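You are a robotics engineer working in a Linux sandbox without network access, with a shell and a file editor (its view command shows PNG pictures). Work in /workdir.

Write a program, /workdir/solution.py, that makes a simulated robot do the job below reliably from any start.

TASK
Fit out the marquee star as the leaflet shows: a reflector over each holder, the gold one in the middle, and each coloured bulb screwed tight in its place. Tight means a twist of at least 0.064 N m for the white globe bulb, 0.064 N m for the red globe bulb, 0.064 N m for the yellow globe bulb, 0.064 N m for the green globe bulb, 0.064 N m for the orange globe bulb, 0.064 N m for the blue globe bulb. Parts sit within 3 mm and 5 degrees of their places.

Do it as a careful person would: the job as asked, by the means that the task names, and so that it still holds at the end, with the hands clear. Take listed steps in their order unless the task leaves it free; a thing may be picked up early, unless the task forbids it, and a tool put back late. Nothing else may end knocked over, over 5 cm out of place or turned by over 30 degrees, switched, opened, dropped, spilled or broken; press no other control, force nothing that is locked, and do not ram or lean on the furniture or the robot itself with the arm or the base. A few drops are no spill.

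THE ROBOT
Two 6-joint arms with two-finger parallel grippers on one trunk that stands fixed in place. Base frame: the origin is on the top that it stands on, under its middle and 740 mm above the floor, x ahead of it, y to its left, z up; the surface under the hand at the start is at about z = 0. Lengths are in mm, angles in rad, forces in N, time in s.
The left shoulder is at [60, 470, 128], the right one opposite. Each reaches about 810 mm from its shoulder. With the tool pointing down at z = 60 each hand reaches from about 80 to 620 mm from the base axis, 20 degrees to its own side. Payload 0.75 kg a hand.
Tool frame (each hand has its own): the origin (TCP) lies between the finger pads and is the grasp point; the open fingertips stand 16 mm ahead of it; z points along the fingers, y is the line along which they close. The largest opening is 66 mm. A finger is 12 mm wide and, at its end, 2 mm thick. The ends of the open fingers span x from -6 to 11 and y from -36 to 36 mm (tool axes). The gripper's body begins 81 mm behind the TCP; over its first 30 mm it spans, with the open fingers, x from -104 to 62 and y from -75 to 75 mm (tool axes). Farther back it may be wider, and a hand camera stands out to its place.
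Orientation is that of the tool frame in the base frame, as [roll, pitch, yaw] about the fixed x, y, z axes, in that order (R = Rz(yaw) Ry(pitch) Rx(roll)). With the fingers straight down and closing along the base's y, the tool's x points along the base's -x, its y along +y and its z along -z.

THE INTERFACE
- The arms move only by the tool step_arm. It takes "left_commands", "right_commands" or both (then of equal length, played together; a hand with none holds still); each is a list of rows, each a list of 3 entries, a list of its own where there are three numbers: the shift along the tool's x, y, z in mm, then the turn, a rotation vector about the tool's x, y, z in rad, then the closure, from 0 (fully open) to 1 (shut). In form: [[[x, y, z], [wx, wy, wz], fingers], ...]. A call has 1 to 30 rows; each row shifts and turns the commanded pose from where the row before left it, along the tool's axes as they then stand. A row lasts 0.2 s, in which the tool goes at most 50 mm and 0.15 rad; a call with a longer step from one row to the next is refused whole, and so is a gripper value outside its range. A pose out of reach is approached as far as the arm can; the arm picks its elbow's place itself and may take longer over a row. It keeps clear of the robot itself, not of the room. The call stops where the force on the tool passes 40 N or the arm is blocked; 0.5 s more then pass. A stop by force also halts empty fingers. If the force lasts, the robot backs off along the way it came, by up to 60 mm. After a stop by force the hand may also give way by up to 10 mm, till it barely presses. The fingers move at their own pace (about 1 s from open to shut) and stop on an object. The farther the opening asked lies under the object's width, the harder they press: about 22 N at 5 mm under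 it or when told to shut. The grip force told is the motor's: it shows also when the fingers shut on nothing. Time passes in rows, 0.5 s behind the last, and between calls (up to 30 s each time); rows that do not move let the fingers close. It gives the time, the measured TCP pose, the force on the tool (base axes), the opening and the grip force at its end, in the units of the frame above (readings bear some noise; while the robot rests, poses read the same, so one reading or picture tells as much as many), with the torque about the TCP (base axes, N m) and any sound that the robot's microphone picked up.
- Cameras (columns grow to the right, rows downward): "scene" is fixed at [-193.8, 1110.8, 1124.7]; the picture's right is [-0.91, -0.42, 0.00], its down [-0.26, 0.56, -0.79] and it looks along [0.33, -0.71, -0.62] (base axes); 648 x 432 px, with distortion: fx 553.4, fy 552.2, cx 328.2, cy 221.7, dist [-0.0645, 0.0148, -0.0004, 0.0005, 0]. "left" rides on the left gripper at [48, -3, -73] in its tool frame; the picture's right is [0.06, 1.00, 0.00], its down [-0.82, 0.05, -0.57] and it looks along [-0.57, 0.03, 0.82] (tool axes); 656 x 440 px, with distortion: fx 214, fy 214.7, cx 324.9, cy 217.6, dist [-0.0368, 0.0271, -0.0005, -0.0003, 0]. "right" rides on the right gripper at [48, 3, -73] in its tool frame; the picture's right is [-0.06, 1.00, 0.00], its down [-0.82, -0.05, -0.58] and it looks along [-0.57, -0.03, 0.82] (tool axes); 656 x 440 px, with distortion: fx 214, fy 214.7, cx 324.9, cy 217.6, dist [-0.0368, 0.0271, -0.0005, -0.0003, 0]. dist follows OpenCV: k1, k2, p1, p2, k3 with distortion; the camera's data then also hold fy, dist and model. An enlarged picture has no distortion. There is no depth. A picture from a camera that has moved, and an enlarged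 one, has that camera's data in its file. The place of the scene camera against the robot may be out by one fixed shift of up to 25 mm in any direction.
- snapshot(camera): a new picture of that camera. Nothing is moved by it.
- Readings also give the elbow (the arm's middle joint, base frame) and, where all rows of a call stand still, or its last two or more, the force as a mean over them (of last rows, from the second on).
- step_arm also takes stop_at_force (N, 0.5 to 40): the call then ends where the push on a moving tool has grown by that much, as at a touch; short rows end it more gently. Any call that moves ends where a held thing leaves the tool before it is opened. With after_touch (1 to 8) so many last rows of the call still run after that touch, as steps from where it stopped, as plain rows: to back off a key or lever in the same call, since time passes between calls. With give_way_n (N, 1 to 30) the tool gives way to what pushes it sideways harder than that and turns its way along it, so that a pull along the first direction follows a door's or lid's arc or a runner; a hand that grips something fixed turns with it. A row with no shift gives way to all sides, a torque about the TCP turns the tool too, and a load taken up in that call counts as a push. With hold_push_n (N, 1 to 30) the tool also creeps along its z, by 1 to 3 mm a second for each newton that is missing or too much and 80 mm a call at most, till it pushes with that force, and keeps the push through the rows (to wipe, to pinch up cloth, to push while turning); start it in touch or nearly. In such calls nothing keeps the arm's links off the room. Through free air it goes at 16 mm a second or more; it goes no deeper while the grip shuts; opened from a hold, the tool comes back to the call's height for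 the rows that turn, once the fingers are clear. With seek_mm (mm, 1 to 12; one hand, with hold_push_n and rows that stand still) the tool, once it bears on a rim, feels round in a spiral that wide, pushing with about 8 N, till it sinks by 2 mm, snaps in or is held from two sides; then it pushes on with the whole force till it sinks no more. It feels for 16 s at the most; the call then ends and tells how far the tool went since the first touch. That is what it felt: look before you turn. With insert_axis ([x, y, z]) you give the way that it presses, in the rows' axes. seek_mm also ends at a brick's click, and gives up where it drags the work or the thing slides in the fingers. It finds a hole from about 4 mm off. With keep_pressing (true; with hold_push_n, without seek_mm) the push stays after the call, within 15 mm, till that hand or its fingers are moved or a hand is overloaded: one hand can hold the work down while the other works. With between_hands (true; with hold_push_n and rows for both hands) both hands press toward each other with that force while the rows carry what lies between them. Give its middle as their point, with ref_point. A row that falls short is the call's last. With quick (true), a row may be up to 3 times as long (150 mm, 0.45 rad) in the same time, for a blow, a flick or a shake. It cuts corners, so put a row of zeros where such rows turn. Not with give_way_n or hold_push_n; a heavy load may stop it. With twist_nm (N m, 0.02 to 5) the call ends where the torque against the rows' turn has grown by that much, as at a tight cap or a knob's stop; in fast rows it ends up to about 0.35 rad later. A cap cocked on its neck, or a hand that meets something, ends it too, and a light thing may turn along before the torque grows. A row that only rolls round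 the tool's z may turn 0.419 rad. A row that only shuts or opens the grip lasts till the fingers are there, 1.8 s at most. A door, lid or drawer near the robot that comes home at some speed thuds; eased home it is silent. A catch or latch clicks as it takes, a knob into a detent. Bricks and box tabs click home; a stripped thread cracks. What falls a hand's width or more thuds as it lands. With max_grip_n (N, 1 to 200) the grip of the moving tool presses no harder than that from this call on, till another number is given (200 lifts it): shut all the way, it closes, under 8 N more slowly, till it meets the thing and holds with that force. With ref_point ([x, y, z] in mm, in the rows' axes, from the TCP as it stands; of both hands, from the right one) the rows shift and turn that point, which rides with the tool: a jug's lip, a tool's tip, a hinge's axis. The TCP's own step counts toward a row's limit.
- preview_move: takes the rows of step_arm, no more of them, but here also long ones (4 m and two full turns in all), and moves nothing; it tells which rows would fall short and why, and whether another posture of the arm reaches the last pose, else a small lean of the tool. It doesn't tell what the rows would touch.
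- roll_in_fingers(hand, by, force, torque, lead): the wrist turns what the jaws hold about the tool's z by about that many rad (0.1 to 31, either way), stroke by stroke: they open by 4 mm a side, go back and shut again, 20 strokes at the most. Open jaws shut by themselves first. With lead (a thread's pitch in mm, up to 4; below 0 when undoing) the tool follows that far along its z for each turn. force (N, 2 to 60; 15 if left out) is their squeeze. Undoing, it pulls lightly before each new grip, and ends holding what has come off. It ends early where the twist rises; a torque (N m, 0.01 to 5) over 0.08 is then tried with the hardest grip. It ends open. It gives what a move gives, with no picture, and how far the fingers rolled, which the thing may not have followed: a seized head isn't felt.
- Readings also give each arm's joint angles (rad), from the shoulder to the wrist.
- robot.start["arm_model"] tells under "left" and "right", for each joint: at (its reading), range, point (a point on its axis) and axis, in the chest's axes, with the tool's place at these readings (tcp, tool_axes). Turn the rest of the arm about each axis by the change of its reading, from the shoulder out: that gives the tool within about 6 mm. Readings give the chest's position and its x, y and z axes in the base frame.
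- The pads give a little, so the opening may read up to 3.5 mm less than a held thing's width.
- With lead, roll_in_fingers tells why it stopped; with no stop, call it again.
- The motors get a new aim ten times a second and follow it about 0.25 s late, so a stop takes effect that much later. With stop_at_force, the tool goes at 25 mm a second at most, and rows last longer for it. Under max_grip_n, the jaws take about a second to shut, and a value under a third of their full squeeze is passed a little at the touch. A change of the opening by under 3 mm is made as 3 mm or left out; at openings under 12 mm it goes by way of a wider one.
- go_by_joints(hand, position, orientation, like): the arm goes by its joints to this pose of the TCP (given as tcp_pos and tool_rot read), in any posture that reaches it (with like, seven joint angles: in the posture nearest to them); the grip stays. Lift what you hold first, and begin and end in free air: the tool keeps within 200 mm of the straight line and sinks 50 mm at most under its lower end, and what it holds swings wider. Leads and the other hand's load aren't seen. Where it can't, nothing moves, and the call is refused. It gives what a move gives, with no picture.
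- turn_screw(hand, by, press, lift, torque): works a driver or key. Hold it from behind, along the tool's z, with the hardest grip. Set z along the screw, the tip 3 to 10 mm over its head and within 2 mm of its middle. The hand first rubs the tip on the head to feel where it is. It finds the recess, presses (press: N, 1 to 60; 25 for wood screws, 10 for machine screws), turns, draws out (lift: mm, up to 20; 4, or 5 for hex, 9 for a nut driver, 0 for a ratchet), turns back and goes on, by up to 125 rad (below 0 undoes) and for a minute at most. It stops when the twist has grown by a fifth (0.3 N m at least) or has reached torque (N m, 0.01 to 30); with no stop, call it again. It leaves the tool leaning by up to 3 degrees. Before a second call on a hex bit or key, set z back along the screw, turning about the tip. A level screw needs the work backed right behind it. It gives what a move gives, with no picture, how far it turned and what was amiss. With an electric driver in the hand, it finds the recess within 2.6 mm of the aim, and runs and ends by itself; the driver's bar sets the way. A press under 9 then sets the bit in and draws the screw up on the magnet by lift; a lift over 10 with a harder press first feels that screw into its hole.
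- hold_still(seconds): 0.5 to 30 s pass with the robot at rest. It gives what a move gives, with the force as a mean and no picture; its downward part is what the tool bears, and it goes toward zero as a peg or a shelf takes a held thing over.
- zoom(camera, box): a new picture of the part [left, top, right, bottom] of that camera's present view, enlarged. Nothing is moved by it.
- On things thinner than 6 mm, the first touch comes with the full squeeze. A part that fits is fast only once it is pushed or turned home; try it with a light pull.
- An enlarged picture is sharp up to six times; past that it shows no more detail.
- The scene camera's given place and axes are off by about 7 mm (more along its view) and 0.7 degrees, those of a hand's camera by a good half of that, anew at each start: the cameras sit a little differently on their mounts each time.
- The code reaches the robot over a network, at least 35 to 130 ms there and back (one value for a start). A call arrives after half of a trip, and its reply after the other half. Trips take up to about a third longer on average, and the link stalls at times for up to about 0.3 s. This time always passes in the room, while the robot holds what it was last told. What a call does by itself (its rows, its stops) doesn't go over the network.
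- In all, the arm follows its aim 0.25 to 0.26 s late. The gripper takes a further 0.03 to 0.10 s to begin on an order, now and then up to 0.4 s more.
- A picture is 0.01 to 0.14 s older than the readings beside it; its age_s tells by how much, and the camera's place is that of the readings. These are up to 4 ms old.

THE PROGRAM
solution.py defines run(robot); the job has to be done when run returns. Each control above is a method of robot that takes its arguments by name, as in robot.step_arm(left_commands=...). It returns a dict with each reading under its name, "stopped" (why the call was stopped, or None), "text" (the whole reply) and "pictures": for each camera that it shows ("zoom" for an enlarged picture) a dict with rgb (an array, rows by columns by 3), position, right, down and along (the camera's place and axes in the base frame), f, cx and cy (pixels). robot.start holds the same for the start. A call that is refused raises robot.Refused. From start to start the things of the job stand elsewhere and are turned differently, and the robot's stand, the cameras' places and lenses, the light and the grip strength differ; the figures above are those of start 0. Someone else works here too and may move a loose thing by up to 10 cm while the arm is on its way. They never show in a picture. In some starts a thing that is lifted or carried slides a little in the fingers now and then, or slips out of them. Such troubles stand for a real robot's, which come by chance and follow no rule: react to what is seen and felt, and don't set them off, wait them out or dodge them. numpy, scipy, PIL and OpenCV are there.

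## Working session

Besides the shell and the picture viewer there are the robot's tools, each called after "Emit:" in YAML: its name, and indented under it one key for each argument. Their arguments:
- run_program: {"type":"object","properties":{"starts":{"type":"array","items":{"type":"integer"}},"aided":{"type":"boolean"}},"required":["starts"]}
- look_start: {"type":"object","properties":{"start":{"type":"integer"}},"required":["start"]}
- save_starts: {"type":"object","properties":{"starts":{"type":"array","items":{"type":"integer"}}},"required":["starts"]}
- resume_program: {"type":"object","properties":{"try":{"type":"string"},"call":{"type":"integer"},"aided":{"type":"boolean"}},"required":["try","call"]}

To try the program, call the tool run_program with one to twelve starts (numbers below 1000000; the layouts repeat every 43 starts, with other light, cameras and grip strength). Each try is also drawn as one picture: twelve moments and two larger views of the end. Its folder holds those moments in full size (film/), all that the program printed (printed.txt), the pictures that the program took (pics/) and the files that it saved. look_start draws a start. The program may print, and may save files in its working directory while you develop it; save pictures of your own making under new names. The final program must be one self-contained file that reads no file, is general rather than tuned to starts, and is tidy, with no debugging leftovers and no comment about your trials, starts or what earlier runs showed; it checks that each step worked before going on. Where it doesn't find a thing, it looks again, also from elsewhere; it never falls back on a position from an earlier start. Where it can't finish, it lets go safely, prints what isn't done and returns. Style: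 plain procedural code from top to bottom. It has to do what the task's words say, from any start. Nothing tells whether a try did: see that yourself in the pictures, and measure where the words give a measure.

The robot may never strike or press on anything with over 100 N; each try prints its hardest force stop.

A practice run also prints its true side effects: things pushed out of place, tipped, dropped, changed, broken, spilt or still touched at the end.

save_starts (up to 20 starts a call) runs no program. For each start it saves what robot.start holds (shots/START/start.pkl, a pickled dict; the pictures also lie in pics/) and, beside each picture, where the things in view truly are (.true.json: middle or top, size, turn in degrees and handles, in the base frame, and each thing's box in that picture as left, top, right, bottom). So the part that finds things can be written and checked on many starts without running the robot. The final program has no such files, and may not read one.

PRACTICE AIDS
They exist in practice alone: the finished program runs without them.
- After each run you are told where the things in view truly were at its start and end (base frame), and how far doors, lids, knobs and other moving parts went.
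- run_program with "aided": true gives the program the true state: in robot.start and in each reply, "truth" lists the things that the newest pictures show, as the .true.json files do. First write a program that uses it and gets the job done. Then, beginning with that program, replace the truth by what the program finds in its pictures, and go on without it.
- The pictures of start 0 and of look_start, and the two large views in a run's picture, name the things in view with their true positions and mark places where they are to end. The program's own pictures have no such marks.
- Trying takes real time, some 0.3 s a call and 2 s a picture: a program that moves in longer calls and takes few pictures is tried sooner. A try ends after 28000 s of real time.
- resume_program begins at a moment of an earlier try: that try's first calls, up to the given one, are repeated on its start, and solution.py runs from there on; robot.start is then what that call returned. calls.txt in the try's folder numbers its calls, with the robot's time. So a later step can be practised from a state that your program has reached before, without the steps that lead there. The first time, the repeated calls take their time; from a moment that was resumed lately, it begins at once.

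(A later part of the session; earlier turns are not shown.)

```bash
cd /workdir && cat src/c_things.py src/d_paths.py
```

```text
# ---------------------------------------------------------------- bulbs and reflectors

# A bulb's origin is the middle of its globe, and its cap points along -z.
GLOBE, COLLAR_END, CAP_END = 19.8, 23.9, 35.8
# The collar and the cap, each as the radii and depths of the circles that bound it.
COLLAR, CAP = np.array([[9.0, 18.5], [9.0, COLLAR_END]]), np.array([[5.85, 24.5], [5.85, 33.0], [4.0, CAP_END]])
# A reflector's origin is the middle of its rim, and its bowl opens along +z.
RIM_OUTER, RIM_INNER, BOWL_DEPTH = 25.0, 22.5, 17.0
# Radius and depth of the rim's two edges, the foot of the inner wall, the hole and the foot of the outer wall.
BOWL_CIRCLES = [(RIM_OUTER, 0), (RIM_INNER, 0), (RIM_INNER, 7.25), (10.5, 13.0), (RIM_OUTER, 9.3)]

BALL = np.concatenate([CIRCLE * np.cos(a) + Z * np.sin(a) for a in np.linspace(-1.4, 1.4, 8)])


def body_of(thing):
    """Convex clouds of points that cover a thing with a little to spare, in its own frame."""
    if thing['kind'] == 'bulb':
        return BALL * (GLOBE + 2.5), np.vstack([CIRCLE * 11 - Z * 20, CIRCLE * 8 - Z * (CAP_END + 1)])
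    return (np.vstack([CIRCLE * (RIM_OUTER + 2) + Z * 2, CIRCLE * (RIM_OUTER + 2) - Z * BOWL_DEPTH]),)


def limbs(centres, eye, radius=GLOBE, count=48):
    """The outlines of balls as the eye sees them."""
    distance, toward = norm(eye - centres)[:, None, None], unit(eye - centres)[:, None]
    across = unit(np.cross([0.6, 0.8, 0], toward))
    ring = heading(np.linspace(0, 2 * np.pi, count))
    ring = ring[:, :1] * across + ring[:, 1:2] * np.cross(toward, across)
    return centres[:, None] + radius * (ring * np.sqrt(np.abs(1 - (radius / distance) ** 2)) + toward * radius / distance)


def behind_globe(points, eye):
    sight = points - eye
    return norm(eye + sight * np.clip(-(sight @ eye) / (sight ** 2).sum(-1), 0, 1)[..., None]) < GLOBE + 0.4


def behind_collar(points, eye):
    crossing = points + (eye - points) * (-COLLAR_END - points[..., 2:]) / np.maximum(eye[2] - points[..., 2:], 1e-3)
    return (points[..., 2] < -COLLAR_END - 0.1) & (norm(crossing[..., :2]) < COLLAR[0, 0] + 0.3)


def stem_outline(eye):
    """The outline of a bulb's collar and cap for an eye in the bulb's frame; NaN where the bulb hides it."""
    facing, curves = np.arctan2(eye[1], eye[0]), []
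    for circles in (COLLAR, CAP):
        (radius, top), (_, bottom) = circles[:2]
        half = np.arccos(radius / max(np.hypot(eye[0], eye[1]), radius))
        left, right = radius * heading(facing + np.array([-half, half]))
        curves += list(lines(np.array([left - Z * top, right - Z * bottom]),
                             np.array([left - Z * bottom, right - Z * top]), 9))
        side, round_end = heading(facing + np.pi / 2), np.linspace(-1.25, 1.25, 9)[:, None]
        outwards = np.sin(round_end) * side + np.cos(round_end) * unit(np.cross(side, eye + Z * bottom))
        farthest = circles[(norm(outwards[:, :2])[:, None] * circles[:, 0] - outwards[:, 2:] * circles[:, 1]).argmax(1)]
        curves.append(unit(outwards * [1, 1, 0]) * farthest[:, :1] - Z * farthest[:, 1:])
    curves = np.array(curves)
    curves[behind_globe(curves, eye) | behind_collar(curves, eye)] = np.nan
    return curves


def bowl_outline(eye):
    """The circles that a reflector shows to an eye in its frame; NaN where its own wall hides them."""
    ring = heading(np.arctan2(eye[1], eye[0]) + np.linspace(0, 2 * np.pi, 36))
    curves = np.array([ring * radius - Z * depth for radius, depth in BOWL_CIRCLES])
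    at_rim = norm(curves + (eye - curves) * (-curves[..., 2:] / np.maximum(eye[2] - curves[..., 2:], 1)))
    curves[2:4][at_rim[2:4] > RIM_INNER - 0.7] = np.nan
    curves[4][at_rim[4] < RIM_OUTER + 0.7] = np.nan
    return curves


def outline(kind, pose, picture):
    """The edges that a thing at this pose shows in a picture, as entries for fit_edges."""
    camera = inverse(pose) @ picture['pose']
    eye = camera[:3, 3]
    curves = [limbs(np.zeros((1, 3)), eye), stem_outline(eye)] if kind == 'bulb' else [bowl_outline(eye)]
    return [(picture, any_edge, project(picture, points, camera)) for points in curves]


def fit_thing(kind, pose, pictures, shift, tilt, reaches):
    """Refines a pose that is known to within shift (mm) and tilt (rad); also gives the counts of edge points.

    The pose is that in the last picture; in each of the others it may be a little shifted."""
    def moved(x):
        return frame(x[:3]) @ pose @ frame(rotvec=np.r_[x[3:5], 0])

    def model(x):
        shifts = np.r_[x[5:], 0, 0, 0].reshape(-1, 3)
        return [entry for picture, by in zip(pictures, shifts) for entry in outline(kind, frame(by) @ moved(x), picture)]

    spread = np.r_[np.broadcast_to(shift, 3), tilt, tilt, np.full(3 * len(pictures) - 3, 2.0)]
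    x, _, counts = fit_edges(model, np.zeros(len(spread)), np.diag(spread ** 2), reaches)
    return moved(x), counts.reshape(len(pictures), -1, 2).sum(0)


def grain(image, seen, blur):
    """Which way the edges of an image run, as doubled angles, weak and strong edges counting nearly alike."""
    dx, dy = cv2.Sobel(image, -1, 1, 0) / 8, cv2.Sobel(image, -1, 0, 1) / 8
    doubled = np.dstack([(dx * dx - dy * dy).sum(2), 2 * (dx * dy).sum(2)])
    weight = seen / ((dx * dx + dy * dy).sum(2) + 25)
    return cv2.GaussianBlur(np.float32(doubled * weight[..., None]), (0, 0), blur)


def evidence(picture, pixels, blur):
    """How well curves (..., curve, point, 2) run along the edges of a picture."""
    if ('grain', blur) not in picture:
        picture['grain', blur] = grain(picture['rgb'], clear_view(picture), blur * picture['zoom'])
    x, y = np.moveaxis(curve_normals(pixels), -1, 0)
    local = sample(picture['grain', blur], pixels)
    return np.nansum(local[..., 0] * (x * x - y * y) + local[..., 1] * 2 * x * y, (-1, -2))


def search_reflector(pictures, near, span=14):
    """The pose of a reflector that lies flat or leans near a point, and the share of its edges that were found."""
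    spots = np.mgrid[-span:span + 1:2, -span:span + 1:2, :1].reshape(3, -1).T
    lies = [(height + BOWL_DEPTH, 0, 0) for height in (0, MAT_Z)]
    lies += [(height, tilt * DEG, way * DEG) for height, tilt in ((22.5, 25), (23, 32), (23, 41), (33, 27))
             for way in range(0, 360, 24)]
    rated = []
    for height, tilt, way in lies:
        pose = frame([near[0], near[1], height], heading(way) * tilt)
        score = 0
        for picture in pictures:
            curves = carry(pose, bowl_outline(carry(inverse(pose), picture['pose'][:3, 3]))[:, ::2])
            score = score + evidence(picture, project(picture, curves + spots[:, None, None]), 1.3)
        rated.append((score.max(), frame(spots[score.argmax()]) @ pose))
    rated.sort(key=lambda entry: -entry[0])
    fits = [fit_thing('reflector', pose, pictures, 3, 0.15, (4, 2.5, 1.5, 1, 1)) for _, pose in rated[:5]]
    pose, counts = max(fits, key=lambda fit: fit[1][0, 0])
    return pose, counts[0, 0] / max(counts[0, 1], 60)


# Per bulb colour: the range of hue (degrees) and of saturation.
TINTS = {'white': (-180, 180, 0.0, 0.36), 'red': (-20, 11, 0.65, 1), 'orange': (13, 30, 0.79, 1),
         'yellow': (35, 65, 0.74, 1), 'green': (85, 175, 0.3, 1), 'blue': (-165, -110, 0.42, 1)}


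def has_tint(rgb, colour):
    hsv = cv2.cvtColor(np.float32(rgb).reshape(-1, 1, 3), cv2.COLOR_RGB2HSV).reshape(rgb.shape)
    hue = (hsv[..., 0] + 180) % 360 - 180
    low, high, least, most = TINTS[colour]
    return ((hue > low) & (hue < high) & (hsv[..., 1] >= least) & (hsv[..., 1] <= most)
            & (hsv[..., 2] > (105 if colour == 'white' else 45)))


def tinted_share(picture, colour, centres, scales):
    """For each centre: the share of rings, scaled from a globe's outline, with that colour; and the share in view."""
    if colour not in picture:
        picture[colour] = np.float32(has_tint(picture['rgb'], colour))
    rings = [limbs(centres, picture['pose'][:3, 3], GLOBE * scale, int(16 * scale) + 1)[:, 1:] for scale in scales]
    pixels = project(picture, np.concatenate(rings, 1))
    seen = in_view(picture, pixels)
    return (sample(picture[colour], pixels) * seen).sum(1) / np.maximum(seen.sum(1), 1), seen.mean(1)


def globe_likeness(picture, colour, centres):
    """For each centre: the share of a globe's disc with that colour, less the share of a ring round it."""
    inside, seen = tinted_share(picture, colour, centres, (0.35, 0.8))
    return np.where(seen > 0.5, inside - tinted_share(picture, colour, centres, (1.25,))[0], np.nan)


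def spots_round(centre, span, step):
    return np.mgrid[-span:span + 0.1:step, -span:span + 0.1:step, :1].reshape(3, -1).T + centre


def sharp_edges(picture, plane, span):
    """The sights to sharp edges that run round a plane's origin at about a globe's radius, and their weights."""
    radii = np.arange(max(GLOBE - span, 5), GLOBE + span, 0.1)
    points = carry(plane, heading(np.arange(72) * 5 * DEG)[:, None] * radii[:, None])
    pixels = project(picture, points)
    dx, dy = (sample(cv2.Sobel(np.sqrt(picture['rgb']), -1, *order) / 8, pixels) for order in ((1, 0), (0, 1)))
    outwards = unit(np.gradient(pixels, axis=1))
    slope = np.nan_to_num(norm(dx * outwards[..., :1] + dy * outwards[..., 1:]) * in_view(picture, pixels))
    sharpness = slope - 0.7 * ndimage.uniform_filter1d(slope, 25, axis=1)
    peaks = (slope == ndimage.maximum_filter1d(slope, 7, axis=1)) & (sharpness > 0.04)
    peaks &= sharpness >= np.sort(sharpness * peaks, 1)[:, -5:-4]
    return unit(points[peaks] - picture['pose'][:3, 3]), np.tanh(4 * sharpness[peaks])


def fit_globe(picture, colour, near, span, depth):
    """The centre of a globe near a point, and the share of its outline that was found.

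    Any three sights give a cone; the globe fills the one that most of the other sights lie on."""
    eye = picture['pose'][:3, 3]
    plane = frame(near) @ swing(Z, eye - near)
    sights, weights = sharp_edges(picture, plane, span)
    if len(sights) < 10:
        return near, 0
    a, b, c = sights[np.random.default_rng(0).choice(len(sights), (3, 20000), p=weights / weights.sum())]
    axes = unit(np.cross(b - a, c - a))
    cosines = (axes * a).sum(1)
    distances = GLOBE * np.sign(cosines) / np.sqrt(np.maximum(1 - cosines ** 2, 1e-6))
    spots = carry(inverse(plane), eye + axes * distances[:, None])
    close = (norm(spots[:, :2]) < span) & (np.abs(spots[:, 2]) < depth)
    if not close.any():
        return near, 0
    gaps = (sights @ axes[close].T - cosines[close]) * distances[close] ** 2 / GLOBE
    support = weights @ np.exp(-(gaps / 0.22) ** 2)
    best = np.argsort(-support)[:200]
    spots = spots[close][best]
    start = spots[(support[best] + 8 * np.nan_to_num(globe_likeness(picture, colour, carry(plane, spots)))).argmax()]
    x, _, counts = fit_edges(lambda x: [(picture, any_edge, project(picture, limbs(carry(plane, x[None]), eye)))],
                             start, np.diag([1, 1, 4]) ** 2, (1.2, 1))
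    return carry(plane, x), counts[0, 0] / max(counts[0, 1], 24)


def find_globe(picture, colour, near, depth=20):
    """The centre of a globe that is at or close to a point of an enlarged picture; None if it is not there."""
    centre, share = fit_globe(picture, colour, near, 14, depth)
    tinted = tinted_share(picture, colour, centre[None], (0.35, 0.8))[0]
    return centre if share > 0.45 and tinted > 0.15 else None


def search_globe(pictures, colour, near, span=32):
    """The centre of a globe of that colour near a point, from a picture and its enlargement; None if there is none."""
    centres = spots_round(near, span, 2)
    likeness = np.nan_to_num(globe_likeness(pictures[0], colour, centres))
    rough = fit_globe(pictures[1], colour, centres[likeness > likeness.max() - 0.04].mean(0), 16, 45)[0]
    return find_globe(pictures[1], colour, rough, 30)


def search_axis(pictures, centres, colour, axes):
    """The pose of a bulb, with an axis near one of these, whose globe each picture shows at its centre."""
    stem = np.array([[side * radius, 0, -depth] for radius, depth in ((5.5, 21), (3, 27), (3, 31)) for side in (-1, 0, 1)])
    rated = []
    for axis in axes:
        score = 0
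        for picture, centre in zip(pictures, centres):
            pose = frame(centre) @ swing(Z, axis)
            eye = carry(inverse(pose), picture['pose'][:3, 3])
            score += evidence(picture, project(picture, carry(pose, stem_outline(eye))), 1.0)
            points = carry(turn(Z, np.arctan2(eye[1], eye[0]) + np.pi / 2), stem)
            pixels = project(picture, carry(pose, points))
            seen = in_view(picture, pixels) & ~behind_globe(points, eye)
            rgb = sample(picture['rgb'], pixels)
            score += 2 * (seen[:3] * (has_tint(rgb[:3], colour) - 0.7)).sum()
            score -= 1.5 * (seen[3:] * has_tint(rgb[3:], colour)).sum() * (colour != 'white')
        rated.append((score, axis))
    rated.sort(key=lambda entry: -entry[0])
    fits = [fit_thing('bulb', frame(centres[-1]) @ swing(Z, axis), pictures, 1, 0.12, (3, 2, 1.2, 1)) for _, axis in rated[:4]]
    return max(fits, key=lambda fit: fit[1][1, 0] - 0.2 * fit[1][1, 1])


def axes_between(least, most, spacing=8 * DEG):
    """Directions whose tilt from upright lies between two angles."""
    return [heading(way) * np.sin(tilt) + Z * np.cos(tilt) for tilt in np.arange(least, most + 0.01, spacing)
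            for way in np.linspace(0, 2 * np.pi, int(2 * np.pi * np.sin(tilt) / spacing) + 1, endpoint=False)]


# ---------------------------------------------------------------- keeping clear

def box_points(low, high, spacing=16):
    axes = [np.linspace(a, b, int((b - a) / spacing) + 2) for a, b in zip(low, high)]
    points = np.stack(np.meshgrid(*axes), -1).reshape(-1, 3)
    return points[((points == low) | (points == high)).sum(1) >= 2]


# The gripper in the tool frame: its rail, its camera and the box opposite; and one finger, with y from its pad.
GRIPPER_BODY = np.vstack([box_points([-25, -75, -111], [25, 75, -72]), box_points([25, -12, -110], [62, 12, -68]),
                          box_points([-104, -25, -135], [-25, 25, -81])])
FINGER_BODY = np.array([[-2, 0, 16], [9, 0, 17], [-2, 3, 16], [9, 3, 16], [-8, 2, 2], [12, 2, 2], [-5, 9, 2], [11, 9, 2],
                        [-12, 3, -11], [17, 3, -11], [-8, 15, -11], [14, 15, -11], [-21, 5, -35], [25, 5, -35],
                        [-12, 26, -35], [15, 26, -35], [-22, 36, -58], [22, 36, -58]], float)


def arm_balls(hand, q):
    """Centres and radii of balls that cover the forearm and the wrist."""
    _, elbow, wrist, tool = links(hand, q)
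    centres = [np.linspace(elbow[:3, 3], wrist[:3, 3], 6), np.linspace(wrist[:3, 3], carry(tool, -Z * 125), 3)]
    return np.vstack(centres), 40.0


def gripper_points(width):
    finger = FINGER_BODY + Y * width / 2
    return np.vstack([GRIPPER_BODY, finger, finger * [1, -1, 1]])


def box_distance(points, middle, half):
    outside = np.abs(points - middle) - half
    return norm(np.maximum(outside, 0)) + np.minimum(outside.max(-1), 0)


def upright_distance(sideways, above):
    return np.hypot(np.maximum(sideways, 0), np.maximum(above, 0)) + np.minimum(np.maximum(sideways, above), 0)


def star_distance(points):
    """Sideways distance from the star's body, for points in its frame."""
    angle = np.abs((np.arctan2(points[..., 1], points[..., 0]) + 36 * DEG) % (72 * DEG) - 36 * DEG)
    folded = heading(angle) * norm(points[..., :2])[..., None] - STAR_CORNERS[0]
    side = STAR_CORNERS[1] - STAR_CORNERS[0]
    beside = folded - side * np.clip(folded @ side / (side @ side), 0, 1)[..., None]
    return norm(beside) * np.sign(beside @ np.cross(side, Z)) - 5


def thing_distance(thing, points):
    local = carry(inverse(thing['pose']), points)
    radius, height = norm(local[..., :2]), local[..., 2]
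    if thing['kind'] == 'bulb':
        return np.minimum(norm(local) - GLOBE, upright_distance(radius - 8, np.abs(height + 25) - 10.5))
    return upright_distance(radius - RIM_OUTER, np.abs(height + BOWL_DEPTH / 2) - BOWL_DEPTH / 2)


def scene_distance(points, ignore=()):
    """How far points are from the table and all on it; the leaflet and the room beside the board count as solid."""
    on_board, on_star = carry(inverse(placed(BOARD)), points), carry(inverse(placed(STAR)), points)
    height, beside_star = points[..., 2], star_distance(on_star)
    distances = [height, box_distance(on_board, 0, MAT_HALF + [6, 6, MAT_Z]),
                 upright_distance(beside_star, height - FACE_Z),
                 upright_distance(np.abs(beside_star + 2.5) - 2.5, height - RIM_Z),
                 upright_distance(norm((on_star[..., None, :] - HOLDERS)[..., :2]).min(-1) - HOLDER_RADIUS,
                                  height - HOLDER_Z),
                 upright_distance(norm((on_star - HANGER)[..., :2]) - 18, height - 32),
                 upright_distance(np.abs(on_board[..., 1]) - 250, 0.94 * (172 - on_board[..., 0]) + 0.34 * height),
                 upright_distance(430 - on_board[..., 1], height - 95),
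                 norm(points[..., :2]) - 70]
    distances += [box_distance(on_board, rack, RACK_HALF + Z * RACK_Z) for rack in RACKS]
    distances += [thing_distance(thing, points) for thing in things if not any(thing is other for other in ignore)]
    return np.min(distances, 0)


def clearance(hand, q, width, ignore=(), load=None):
    """The least gap that the arm, and the load that it holds, leave at this posture; the fingertips need less."""
    tool = true_pose(hand, q)
    points = gripper_points(width)
    credit = np.interp(points[:, 2], [-35, 2, 16], [0, 4, 7])
    if load is not None:
        points = np.vstack([points] + [carry(load['grip'], cloud[::3]) for cloud in body_of(load)])
    points = carry(tool, points)
    centres, radius = arm_balls(hand, q)
    other = other_hand(hand)
    others = np.vstack([arm_balls(other, arms[other]['q'])[0], carry(true_pose(other), gripper_points(OPEN)[::4])])
    gaps = scene_distance(np.vstack([points, centres]), (*ignore, load))
    gaps[:len(credit)] += credit
    gaps[len(points):] -= radius
    between = norm(np.vstack([points[::3], centres])[:, None] - others).min() - 2 * radius
    return min(gaps.min(), between)


def travel(robot, hand, pose, margin=15):
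    """Goes to a pose through free air, over what is in the way."""
    arm = arms[hand]
    start, goal = arm['q'], readings_for(hand, pose)

    def gap(q):
        return clearance(hand, q, arm['width'], load=arm['held'])

    needed = min(margin, gap(start) - 1, gap(goal) - 1)
    ways = []
    for rise in (0, 0.08, 0.16, 0.26, 0.38):
        lift = np.array([0, -rise, 0, 0, 0, 0])
        way = [start + lift, goal + lift, goal] if rise else [goal]
        least = min(gap(q) for a, b in zip([start] + way, way) for q in pieces(hand, a, b, 25))
        ways.append((least, way))
        if least >= needed:
            break
    stopped = drive(robot, hand, max(ways, key=lambda entry: entry[0])[1])
    require(not stopped, stopped)


def choose_pose(hand, candidates, width, ignore=(), least=8, room=0.05):
    """Of (cost, pose) pairs, the cheapest that leaves the least gap and joint room; the pose is None if there is none."""
    rated = []
    for cost, pose in candidates:
        q = readings_for(hand, pose)
        if joint_room(q) > room:
            rated.append((cost + 3 * max(0.4 - joint_room(q), 0) + 0.03 * np.abs(q - arms[hand]['q']).sum(), q, pose))
    best = (np.inf, None)
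    for cost, q, pose in sorted(rated, key=lambda entry: entry[0]):
        if cost >= best[0]:
            break
        gap = clearance(hand, q, width, ignore)
        cost += 0.12 * max(max(least, 8) + 6 - gap, 0)
        if gap > least and cost < best[0]:
            best = (cost, pose)
    return best


def outward(hand, point):
    return np.arctan2(*(point - SHOULDER[hand])[1::-1])


def viewpoint(hand, point, distance, facing=None, dip=0.0):
    """A pose from which the camera, facing that way and dipped by so much, sees a point ahead of the fingers."""
    out = outward(hand, point)
    facing = out if facing is None else facing
    return choose_pose(hand, [
        (abs(lean) * 2 + abs(roll) + extra / 40,
         tool_pose(point, out, lean) @ frame(rotvec=Z * (out - facing + roll)) @ turn(Y, -dip) @ frame(-Z * (distance + extra)))
        for lean in np.array([0, 10, -10, 20, 30, 45]) * DEG for roll in (0, 0.6, -0.6, 1.2, -1.2)
        for extra in (0, 30, 60)], OPEN, least=14)[1]


def look(robot, hand, point=None, radius=45):
    """Takes a picture, and an enlarged one of a point; corrects the estimate by them."""
    pictures = [snap(robot, hand)]
    held = arms[hand]['held']
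    if held is not None:
        held['pose'] = true_pose(hand) @ held['grip']
    kl(pictures[0])  # DEV
    counts = locate(pictures[0])
    say('look', hand, pictures[0].get('call'), counts.ravel())  # DEV
    for thing in things:
        if thing['seat'] is not None:
            thing['pose'] = placed(STAR) @ thing['seat']
    if held is not None:
        held['pose'] = true_pose(hand) @ held['grip']
    if point is not None:
        pictures.append(enlarge(robot, pictures[0], point, radius))
    return pictures
```

```bash
cd /workdir && cat src/e_search.py src/h_main.py
```

```text
# ---------------------------------------------------------------- looking round

SIDE = {'left': 1, 'right': -1}
# High places from which a hand looks across the table: x, y toward its own side, and its turn toward the other side.
LOOKOUTS = [(280, 230, 20), (340, 130, 55), (340, 50, 90), (260, 30, 60), (420, 60, 110), (300, -20, 75),
            (380, 200, 0), (220, 120, 40)]
# Places of the board from above which all the parts show, and further ones for a part that has gone astray.
STATIONS = [(-175, 360), (0, 360), (175, 360), (-150, -300), (0, -300), (150, -300), (150, -510), (0, -510), (-150, -510)]
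MORE_STATIONS = [(-190, 240), (-60, 240), (100, 260), (60, 110), (-80, 110), (-190, 60), (-190, -100), (-60, -90),
                 (70, -100), (90, -200), (-90, -200), (-200, -260), (-80, -410), (80, -410), (210, -400)]


def lookout(hand, x, y, turned):
    position = np.array([x, y * SIDE[hand], 225])
    yaw = outward(hand, position)
    return tool_pose(position, yaw, 8 * DEG) @ turn(Z, yaw + SIDE[hand] * turned * DEG)


def park(robot, hand):
    """Takes a hand up and to its own side."""
    travel(robot, hand, lookout(hand, 230, 330, 30))


def use(robot, hand):
    """Gets the other hand out of this one's way."""
    other = other_hand(hand)
    if SIDE[other] * true_pose(other)[1, 3] < 250 or true_pose(other)[2, 3] < 150:
        park(robot, other)


def get_bearings(robot):
    """Finds where each camera sits, and from the star how far each arm's readings are out."""
    for hand in HANDS:
        drive(robot, hand, [readings_for(hand, lookout(hand, 230, 330, 30))])
    for hand in HANDS:
        pictures, mounted = [], False
        for place in LOOKOUTS:
            drive(robot, hand, [readings_for(hand, lookout(hand, *place))])
            pictures.append(snap(robot, hand))
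            mounted = mounted or (len(pictures) >= 3 and calibrate_mount(hand, pictures))
            if mounted and catch_star(pictures[-1], [0, 0, 0]) and (hand == 'right' or find_hanger(pictures[-1])):
                break
        else:
            raise RuntimeError('the star was not found')
        if hand == 'left':
            expect_board()
        for picture in pictures[::-1] + pictures:
            locate(picture)
        park(robot, hand)


def table_grid(cell, height):
    """Points of the table round the board."""
    x, y = np.mgrid[-300:300:cell, -600:520:cell]
    return carry(placed(BOARD), np.dstack([x, y, np.full(x.shape, height)]))


def steepness(picture, points):
    """A weight for how squarely from above a picture sees each point."""
    sight = picture['pose'][:3, 3] - points
    return (sight[..., 2] / norm(sight)) ** 4


def ring_places(pictures):
    """Places where edges run round in rings of a reflector's size, the clearest first."""
    cell = 1.5
    ground = table_grid(cell, 22.0)
    rows, columns = np.mgrid[-18:19, -18:19] * cell
    radius, doubled = np.hypot(rows, columns), 2 * np.arctan2(rows, columns)
    ring = ((radius > 7) & (radius < 27)) / np.maximum(radius, 1)
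    ring = np.float32(ring / ring.sum())
    total, weight = 0, 0.1
    for picture in pictures:
        pixels = project(picture, ground)
        seen = in_view(without_things(picture, things), pixels)
        edges = grain(sample(picture['rgb'], pixels), seen, 0.8)
        total += steepness(picture, ground) * (cv2.filter2D(edges[..., 0], -1, ring * np.cos(doubled))
                                               + cv2.filter2D(edges[..., 1], -1, ring * np.sin(doubled)))
        weight += steepness(picture, ground) * cv2.filter2D(np.float32(seen), -1, ring)
    score = total / weight
    peaks = (score == ndimage.maximum_filter(score, 21)) & (score > 0.15)
    return ground[peaks][np.argsort(-score[peaks])]


def spot_globe(pictures, colour):
    """The place that looks most like a globe of that colour in all pictures, and how much."""
    centres = np.vstack([table_grid(4.0, height).reshape(-1, 3) for height in (20.0, 31.0, 43.0, 54.0, 68.0)])
    pixels = [project(picture, centres) for picture in pictures]
    tinted = np.any([has_tint(sample(picture['rgb'], at), colour) & in_view(picture, at)
                     for picture, at in zip(pictures, pixels)], 0)
    centres = centres[tinted & (scene_distance(centres, things) > 12)]
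    if not len(centres):
        return None, 0
    likeness = np.array([globe_likeness(picture, colour, centres) for picture in pictures])
    weights = np.array([steepness(picture, centres) for picture in pictures]) * np.isfinite(likeness)
    score = np.nansum(likeness * weights, 0) / (weights.sum(0) + 0.05)
    return centres[score.argmax()], score.max()


def best_views(pictures, point, count):
    """The pictures that show a place best."""
    return sorted(pictures, key=lambda p: -steepness(p, point) * in_view(p, project(p, point + CIRCLE * 25)).mean() ** 3
                  / norm(p['pose'][:3, 3] - point))[:count]


def metal_of(pictures, pose):
    """A gold reflector shows far less blue, against its red, than a silver one that mirrors the wood."""
    points = carry(pose, np.vstack([CIRCLE * 23.7, CIRCLE * 20 - Z * 8.5, CIRCLE * 16 - Z * 10.5]))
    colours = []
    for picture in pictures:
        pixels = project(picture, points)
        colours += list(sample(picture['rgb'], pixels)[in_view(picture, pixels)])
    red, _, blue = np.transpose(colours) + 3
    return 'gold' if np.percentile(blue / red, 10) < 0.34 else 'silver'


def parts(kind, colour=None):
    return [thing for thing in things if thing['kind'] == kind and colour in (None, thing['colour'])]


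def forget(thing):
    things[:] = [other for other in things if other is not thing]


def take_stock(pictures):
    """Adds the loose parts that the pictures show."""
    for colour in COLOURS:
        if not parts('bulb', colour):
            centre, likeness = spot_globe(pictures, colour)
            say('spotted', colour, centre, '%.2f' % likeness)  # DEV
            if likeness > 0.35:
                things.append({'kind': 'bulb', 'colour': colour, 'pose': frame(centre), 'seat': None})
    if len(parts('reflector')) == len(HOLDERS):
        return
    fits = [search_reflector(best_views(pictures, place, 2), place, 10) for place in ring_places(pictures)[:24]]
    for pose, share in sorted(fits, key=lambda fit: -fit[1]):
        apart = all(norm(thing['pose'][:3, 3] - pose[:3, 3]) > 20 for thing in things)
        if share > 0.48 and apart and len(parts('reflector')) < len(HOLDERS):
            say('spotted reflector', pose[:3, 3], 'tilt %.0f share %.2f' % (tilt_of(pose) / DEG, share))  # DEV
            metal = metal_of(best_views(pictures, pose[:3, 3], 2), pose)
            things.append({'kind': 'reflector', 'colour': metal, 'pose': pose, 'seat': None})


def survey(robot, stations):
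    """Looks straight down on these places of the board, each hand on its side, and takes stock of the loose parts."""
    pictures = []
    for hand in HANDS:
        use(robot, hand)
        for x, y in stations:
            if (y > 0) == (hand == 'left'):
                pose = viewpoint(hand, carry(placed(BOARD), [x, y, 20]), 170, -SIDE[hand] * np.pi / 2)
                if pose is not None:
                    travel(robot, hand, pose)
                    pictures += look(robot, hand)
    things[:] = [thing for thing in things if thing['seat'] is not None]
    take_stock(pictures)


def loose_parts(robot, kind, colour):
    """The loose parts of that kind and colour; if none is known, the table is searched."""
    for stations in ([], STATIONS, STATIONS + MORE_STATIONS):
        if stations:
            survey(robot, stations)
        found = [thing for thing in parts(kind, colour) if thing['seat'] is None]
        if found:
            return found
    raise RuntimeError('no %s %s was found' % (colour, kind))


# ---------------------------------------------------------------- the job

def free_hand(robot, hand):
    """After a trouble: lays down what the hand still holds, or opens it, and takes it up."""
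    arm = arms[hand]
    thing = arm['held']
    if thing is not None:
        set_grip(robot, hand, 0)
        if grips_it(hand, thing['kind']):
            slide(robot, hand, raised(true_pose(hand), 20))
            plan = plan_laying_flat if thing['kind'] == 'reflector' else plan_turning
            put_down(robot, hand, plan(hand, thing))
            return
        forget(thing)
        arm['held'] = None
        set_grip(robot, hand, OPENING[thing['kind']])
    elif arm['closure'] > 0.5:
        set_grip(robot, hand, RELEASE['bulb'])
    height = true_pose(hand)[2, 3]
    if height < 125:
        slide(robot, hand, raised(true_pose(hand), min(130 - height, 50)))


def attempt(robot, step, *arguments):
    """Runs a step; after a trouble it frees the hands. Tells whether the step went through."""
    try:
        say('===', step.__name__, *arguments)  # DEV
        step(robot, *arguments)
        return True
    except (RuntimeError, robot.Refused) as trouble:
        print('%s: %s' % (step.__name__, trouble))
        say('TROUBLE', step.__name__, trouble)  # DEV
    for hand in HANDS:
        for _ in range(3):
            try:
                free_hand(robot, hand)
                break
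            except (RuntimeError, robot.Refused) as trouble:
                print('free_hand: %s' % trouble)
                say('TROUBLE free_hand', trouble)  # DEV
    return False


def bulb_order(holder):
    """The middle bulb first, while there is room round it; then those that stand highest."""
    return holder > 0, -max([bulb['pose'][2, 3] for bulb in parts('bulb', COLOURS[holder])], default=0)


def run(robot):
    wake_arms(robot)
    if attempt(robot, get_bearings):
        for _ in range(4):
            for holder in (0, 5, 1, 4, 2, 3):
                for _ in range(2):
                    if reflector_on(holder) is None:
                        attempt(robot, fit_reflector, holder)
                        checkpoint('%d' % len(_LOG))  # DEV
        for _ in range(4):
            for holder in sorted(range(len(HOLDERS)), key=bulb_order):
                for _ in range(2):
                    if reflector_on(holder) is not None and not is_tight(holder):
                        attempt(robot, fit_bulb, holder)
                        checkpoint('%d' % len(_LOG))  # DEV
    for hand in HANDS:
        attempt(robot, park, hand)
    for holder, colour in enumerate(COLOURS):
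        if reflector_on(holder) is None:
            print('Not done: the reflector for the %s bulb.' % colour)
        if not is_tight(holder):
            print('Not done: the %s bulb.' % colour)
```

```bash
cd /workdir && cat src/f_handling.py
```

```text
# ---------------------------------------------------------------- picking up and setting down

# Per kind of part: the openings to take it and to let it go with, the grip force, and the opening that it then shows.
OPENING = {'reflector': OPEN, 'bulb': 58.0}
RELEASE = {'reflector': 59.0, 'bulb': 52.0}
GRIP_FORCE = {'reflector': 10, 'bulb': 8}
HELD_WIDTH = {'reflector': 49.0, 'bulb': 37.8}
# Heights of the origins over a holder's top: of a seated reflector, and of a bulb set in and screwed home.
REFLECTOR_SEATED, BULB_SET_IN, BULB_HOME = 1.5, 32.8, 25.0
# Places of the board's frame at which a part may be laid down.
RESTING_PLACES = [(x, y, MAT_Z if abs(y) < MAT_HALF[1] else 0) for y in (-267, -440, -480, 200, 250, 300, -160)
                  for x in (0, -60, 60, -110, 110)]


def holder_pose(holder, height=0.0):
    return placed(STAR) @ frame(HOLDERS[holder] + Z * height)


def offset_from(holder, pose):
    """Where a pose's origin is against a holder's top."""
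    return pose[:3, 3] - holder_pose(holder)[:3, 3]


def seat_height(thing):
    return REFLECTOR_SEATED if thing['kind'] == 'reflector' else BULB_SET_IN


def nearest_hand(point):
    return min(HANDS, key=lambda hand: norm(point - SHOULDER[hand]))


def holding(hand, grip, pose, width, ignore, **margins):
    """The cost and pose of the tool that best holds a part, with this grip, at a pose; the part may spin."""
    tools = [pose @ turn(Z, spin) @ inverse(grip) for spin in np.arange(0, 360, 12) * DEG]
    leans = [np.pi - tilt_of(tool) for tool in tools]
    candidates = [(lean / 2, tool) for lean, tool in zip(leans, tools) if lean < 50 * DEG]
    return choose_pose(hand, candidates, width, ignore, **margins)


def plan_grasp(thing, grips, target=None):
    """The cost, hand and tool pose of taking a part by one of the (cost, grip) pairs, so that it can go to a target."""
    kind, best = thing['kind'], (np.inf, None, None)
    for hand in HANDS:
        for cost, grip in grips:
            if cost >= best[0]:
                continue
            more, tool = holding(hand, grip, thing['pose'], OPENING[kind], [thing], least=6)
            if tool is not None and target is not None:
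                more += holding(hand, grip, target, RELEASE[kind], [thing])[0]
            if cost + more < best[0]:
                best = (cost + more, hand, tool)
    return best


def free_places(thing):
    """Points of the board or the table with nothing near, the nearest first."""
    places = carry(placed(BOARD), RESTING_PLACES)
    places = places[scene_distance(places + Z * 38, [thing]) > 34]
    return places[np.argsort(norm(places - thing['pose'][:3, 3]))]


def move_on(robot, hand, goal):
    stopped = slide(robot, hand, goal)
    require(not stopped, stopped)


def refit_reflector(picture, pose):
    """The pose of a reflector that is at this one, or tipped from it, in an enlarged picture; None if it is not there."""
    across = picture['pose'][:3, 0] @ pose[:3, :3]
    for tips in ([0], [-12, 12, -24, 24]):
        fits = [fit_thing('reflector', pose @ turn(across, tip * DEG), [picture], *search) for tip in tips
                for search in ((2, 0.06, (4, 2.5, 1.5, 1, 1)), (4, 0.2, (10, 6, 4, 2.5, 1.5, 1, 1)))]
        found, counts = max(fits, key=lambda fit: fit[1][0, 0])
        say('refit', picture['call'], counts.ravel())  # DEV
        if counts[0, 0] > 0.55 * max(counts[0, 1], 60):
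            return found
    return None


def refit_bulb(picture, pose, colour):
    """The pose of a bulb that is at or near this one in an enlarged picture; None if it is not there."""
    centre = find_globe(picture, colour, pose[:3, 3])
    if centre is None:
        return None
    pose = frame(centre - pose[:3, 3]) @ pose
    found, counts = fit_thing('bulb', pose, [picture], 1, 0.05, (2, 1.2, 1))
    say('refit', picture['call'], counts.ravel())  # DEV
    if counts[1, 0] < 0.6 * counts[1, 1]:
        axes = [pose[:3, :3] @ axis for axis in axes_between(0, 42 * DEG, 6 * DEG)]
        turned, more = search_axis([picture], [centre], colour, axes)
        say('searched', more.ravel(), 'turned by %.1f' % (angle_between(turned[:3, 2], pose[:3, 2]) / DEG))  # DEV
        if more[1, 0] > max(0.6 * more[1, 1], counts[1, 0] + 2):
            found, counts = turned, more
    return found if counts[1, 0] >= 10 else pose


def refit(picture, thing):
    if thing['kind'] == 'reflector':
        return refit_reflector(picture, thing['pose'])
    return refit_bulb(picture, thing['pose'], thing['colour'])


def grips_it(hand, kind):
    return abs(arms[hand]['width'] - HELD_WIDTH[kind]) < 2.5


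def measure_held(robot, hand):
    """Finds how the part lies in the fingers."""
    thing = arms[hand]['held']
    require(grips_it(hand, thing['kind']), 'the part has slipped out')
    middle = carry(true_pose(hand) @ thing['grip'], -Z * 8)
    picture = look(robot, hand, middle, 32)[1]
    pose = refit(picture, thing)
    require(pose is not None, 'the part does not show in the fingers')
    thing.update(pose=pose, grip=inverse(true_pose(hand)) @ pose)
    kp('held', [picture], thing['kind'], thing['colour'], pose); say('grip', thing['grip'][:3, 3], thing['grip'][:3, 2] / DEG, 'tilt %.1f' % (tilt_of(pose) / DEG))  # DEV


def hover(robot, hand, thing, tool):
    """Looks at a part from just above the tool pose that takes it; returns that pose corrected, or None if it needs planning anew."""
    use(robot, hand)
    if abs(arms[hand]['width'] - OPENING[thing['kind']]) > 2:
        set_grip(robot, hand, OPENING[thing['kind']])
    travel(robot, hand, raised(tool, 42))
    before = thing['pose']
    pictures = look(robot, hand, before[:3, 3], 40)
    pose = refit(pictures[1], thing)
    if pose is None and thing['kind'] == 'reflector':
        pose = refit_reflector(pictures[1], search_reflector(pictures[:1], before[:3, 3], 24)[0])
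    kp('hover', pictures[1:], thing['kind'], thing['colour'], pose)  # DEV
    if pose is None:
        forget(thing)
    require(pose is not None, 'the part is no longer where it was')
    thing['pose'], shift = pose, pose[:3, 3] - before[:3, 3]
    say('hover shift', shift, 'turn %.1f' % (angle_between(pose[:3, 2], before[:3, 2]) / DEG))  # DEV
    return frame(shift) @ tool if norm(shift) < 6 and angle_between(pose[:3, 2], before[:3, 2]) < 8 * DEG else None


def pick_up(robot, thing, target, grips, other_grips):
    """Takes a part, by a grip that gets it to the target or else by one of the others, and lifts it; returns the hand."""
    kind = thing['kind']
    for _ in range(4):
        _, hand, tool = plan_grasp(thing, grips, target)
        if hand is None:
            _, hand, tool = plan_grasp(thing, other_grips)
        require(hand, 'the part cannot be got at')
        say('planned', hand, (inverse(tool) @ thing['pose'])[:3, 2] / DEG, 'lean %.0f' % (180 - tilt_of(tool) / DEG))  # DEV
        tool = hover(robot, hand, thing, tool)
        if tool is not None:
            break
    require(tool is not None, 'the part does not look the same twice')
    point = carry(inverse(tool), thing['pose'][:3, 3])
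    move_on(robot, hand, tool)
    settle(robot, hand, tool, point, 1.3)
    rep(hand, 'at part', tool, point)  # DEV
    thing.update(seat=None, grip=inverse(true_pose(hand)) @ thing['pose'])
    thing['grip'][1, 3] = 0
    arms[hand]['held'] = thing
    set_grip(robot, hand, 0, max_grip_n=GRIP_FORCE[kind])
    require(grips_it(hand, kind), 'the fingers did not close on the part')
    move_on(robot, hand, raised(true_pose(hand), 25))
    measure_held(robot, hand)
    return hand


def let_go(robot, hand):
    """Opens the fingers and lifts them clear."""
    arm = arms[hand]
    thing, arm['held'] = arm['held'], None
    thing['pose'] = true_pose(hand) @ thing['grip']
    set_grip(robot, hand, RELEASE[thing['kind']])
    move_on(robot, hand, raised(true_pose(hand), 40))


def put_down(robot, hand, tool):
    """Sets the held part down with the tool at this pose."""
    require(tool is not None, 'there is no room to lay a part down')
    thing = arms[hand]['held']
    travel(robot, hand, raised(tool, 25))
    look(robot, hand)
    move_on(robot, hand, raised(tool, 5))
    sink(robot, hand, raised(tool, -2), thing['grip'][:3, 3])
    rep(hand, 'put down', tool, thing['grip'][:3, 3])  # DEV
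    let_go(robot, hand)


def carry_to(robot, hand, holder, depth):
    """Carries the held part to a little above a holder; tells whether its grip allows that."""
    thing = arms[hand]['held']
    tool = holding(hand, thing['grip'], holder_pose(holder, seat_height(thing)), RELEASE[thing['kind']], [thing],
                   least=4, room=-0.05)[1]
    if tool is None:
        return False
    travel(robot, hand, raised(tool, depth - seat_height(thing) + 20))
    measure_held(robot, hand)
    return True


def tool_over(hand, holder, height):
    """The tool pose nearest to the present one that holds the part upright at this height over a holder."""
    grip = arms[hand]['held']['grip']
    pose = true_pose(hand) @ grip
    upright = swing(pose[:3, 2], Z) @ pose
    upright[:3, 3] = holder_pose(holder, height)[:3, 3]
    return upright @ inverse(grip)


def line_up(robot, hand, holder, depth):
    """Brings the held part's lower end, which lies depth under its origin, just over a holder's mouth."""
    thing = arms[hand]['held']
    for _ in range(10):
        goal, end = tool_over(hand, holder, depth), carry(thing['grip'], -Z * depth)
        error, aside = miss(hand, goal, end), norm(final_steps(hand, goal, end)[2])
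        say('line up', error, 'aside %.2f' % aside)  # DEV
        q = readings_for(hand, goal)
        require(joint_room(q) > -0.1 and clearance(hand, q, arms[hand]['width'], [thing]) > 3, 'the grip no longer serves')
        if tilt_of(thing['pose']) > 2.5 * DEG or aside > 5 or not -12 < error[2] < -1:
            move_on(robot, hand, raised(goal, 8))
        elif aside > 0.95:
            steer(robot, hand, goal, end, 0.75)
        else:
            return
        measure_held(robot, hand)
    raise RuntimeError('the part could not be lined up with its holder')


def lift_again(robot, hand):
    move_on(robot, hand, raised(true_pose(hand), 14))
    measure_held(robot, hand)


# ---------------------------------------------------------------- the reflectors

def reflector_grip(lean):
    """The fingers take a reflector by its outer wall, their tips 11 mm under its rim."""
    pad = np.array([3.5 + 3 * np.sin(lean), 0, 12])
    depth = 11.3 - 5 * np.cos(lean) - (5.5 - 3 * abs(np.sin(lean))) * abs(np.sin(lean))
    return inverse(tool_pose(-Z * depth, 0, lean) @ frame(-pad))


REFLECTOR_GRIPS = [(abs(lean - 10) / 100 + (abs(lean - 10) / 45) ** 3, reflector_grip(lean * DEG))
                   for lean in (10, 0, 20, -10, 28, 35, -20, 42, -30)]


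def plan_laying_flat(hand, reflector):
    """The tool pose that lays the held reflector on a free place."""
    plans = [holding(hand, reflector['grip'], frame(place + Z * BOWL_DEPTH), RELEASE['reflector'], [reflector], least=3)
             for place in free_places(reflector)[:12]]
    return min([(cost + number / 10, tool) for number, (cost, tool) in enumerate(plans)] + [(np.inf, None)],
               key=lambda plan: plan[0])[1]


def put_on(robot, hand, holder):
    """Lowers the held reflector over a holder; tells whether the holder has come through its hole."""
    thing = arms[hand]['held']
    line_up(robot, hand, holder, BOWL_DEPTH)
    end = carry(thing['grip'], -Z * BOWL_DEPTH)
    entry, goal = tool_over(hand, holder, BOWL_DEPTH - 3), tool_over(hand, holder, REFLECTOR_SEATED - 1)
    aim = arms[hand]['aim']
    send(robot, hand, [aim + final_steps(hand, entry, end)[0], aim + sum(final_steps(hand, goal, end)[:2])])
    doubt_star(0.3)
    measure_held(robot, hand)
    offset = offset_from(holder, thing['pose'] @ frame(-Z * BOWL_DEPTH))
    rep(hand, 'put on', goal, end); say('offset', offset, 'tilt %.1f' % (tilt_of(thing['pose']) / DEG))  # DEV
    return offset[2] < -7 and norm(offset[:2]) < 3.5


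def check_seat(picture, reflector, holder):
    """Notes whether a reflector shows seated on a holder, and where."""
    pose = refit_reflector(picture, holder_pose(holder, REFLECTOR_SEATED))
    require(pose is not None, 'the reflector does not show on its holder')
    offset = offset_from(holder, pose)
    say('seated', holder, offset, '%.1f' % (tilt_of(pose) / DEG))  # DEV
    seated = norm(offset[:2]) < 2.5 and offset[2] < REFLECTOR_SEATED + 2.8 and tilt_of(pose) < 4.5 * DEG
    seat = frame(carry(inverse(placed(STAR)), pose[:3, 3])) if seated else None
    things.append(dict(reflector, pose=pose, seat=seat))
    require(seated, 'the reflector is not seated')


def reflector_on(holder):
    return next((thing for thing in things if is_seated(thing) and norm(thing['seat'][:3, 3] - HOLDERS[holder]) < 20), None)


def fit_reflector(robot, holder):
    loose = loose_parts(robot, 'reflector', 'silver' if holder else 'gold')
    target = holder_pose(holder, REFLECTOR_SEATED)
    in_the_way = [thing for thing in loose if thing['pose'][2, 3] > RIM_Z]
    reflector = min(in_the_way or loose, key=lambda thing: min(plan_grasp(thing, REFLECTOR_GRIPS, target)[0],
                                                               9 + plan_grasp(thing, REFLECTOR_GRIPS)[0]))
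    hand = pick_up(robot, reflector, target, REFLECTOR_GRIPS, REFLECTOR_GRIPS)
    require(carry_to(robot, hand, holder, BOWL_DEPTH), 'the grip does not serve')
    for _ in range(3):
        if put_on(robot, hand, holder):
            break
        lift_again(robot, hand)
    else:
        raise RuntimeError('the reflector did not go over its holder')
    let_go(robot, hand)
    forget(reflector)
    check_seat(look(robot, hand, target[:3, 3], 35)[1], reflector, holder)
```

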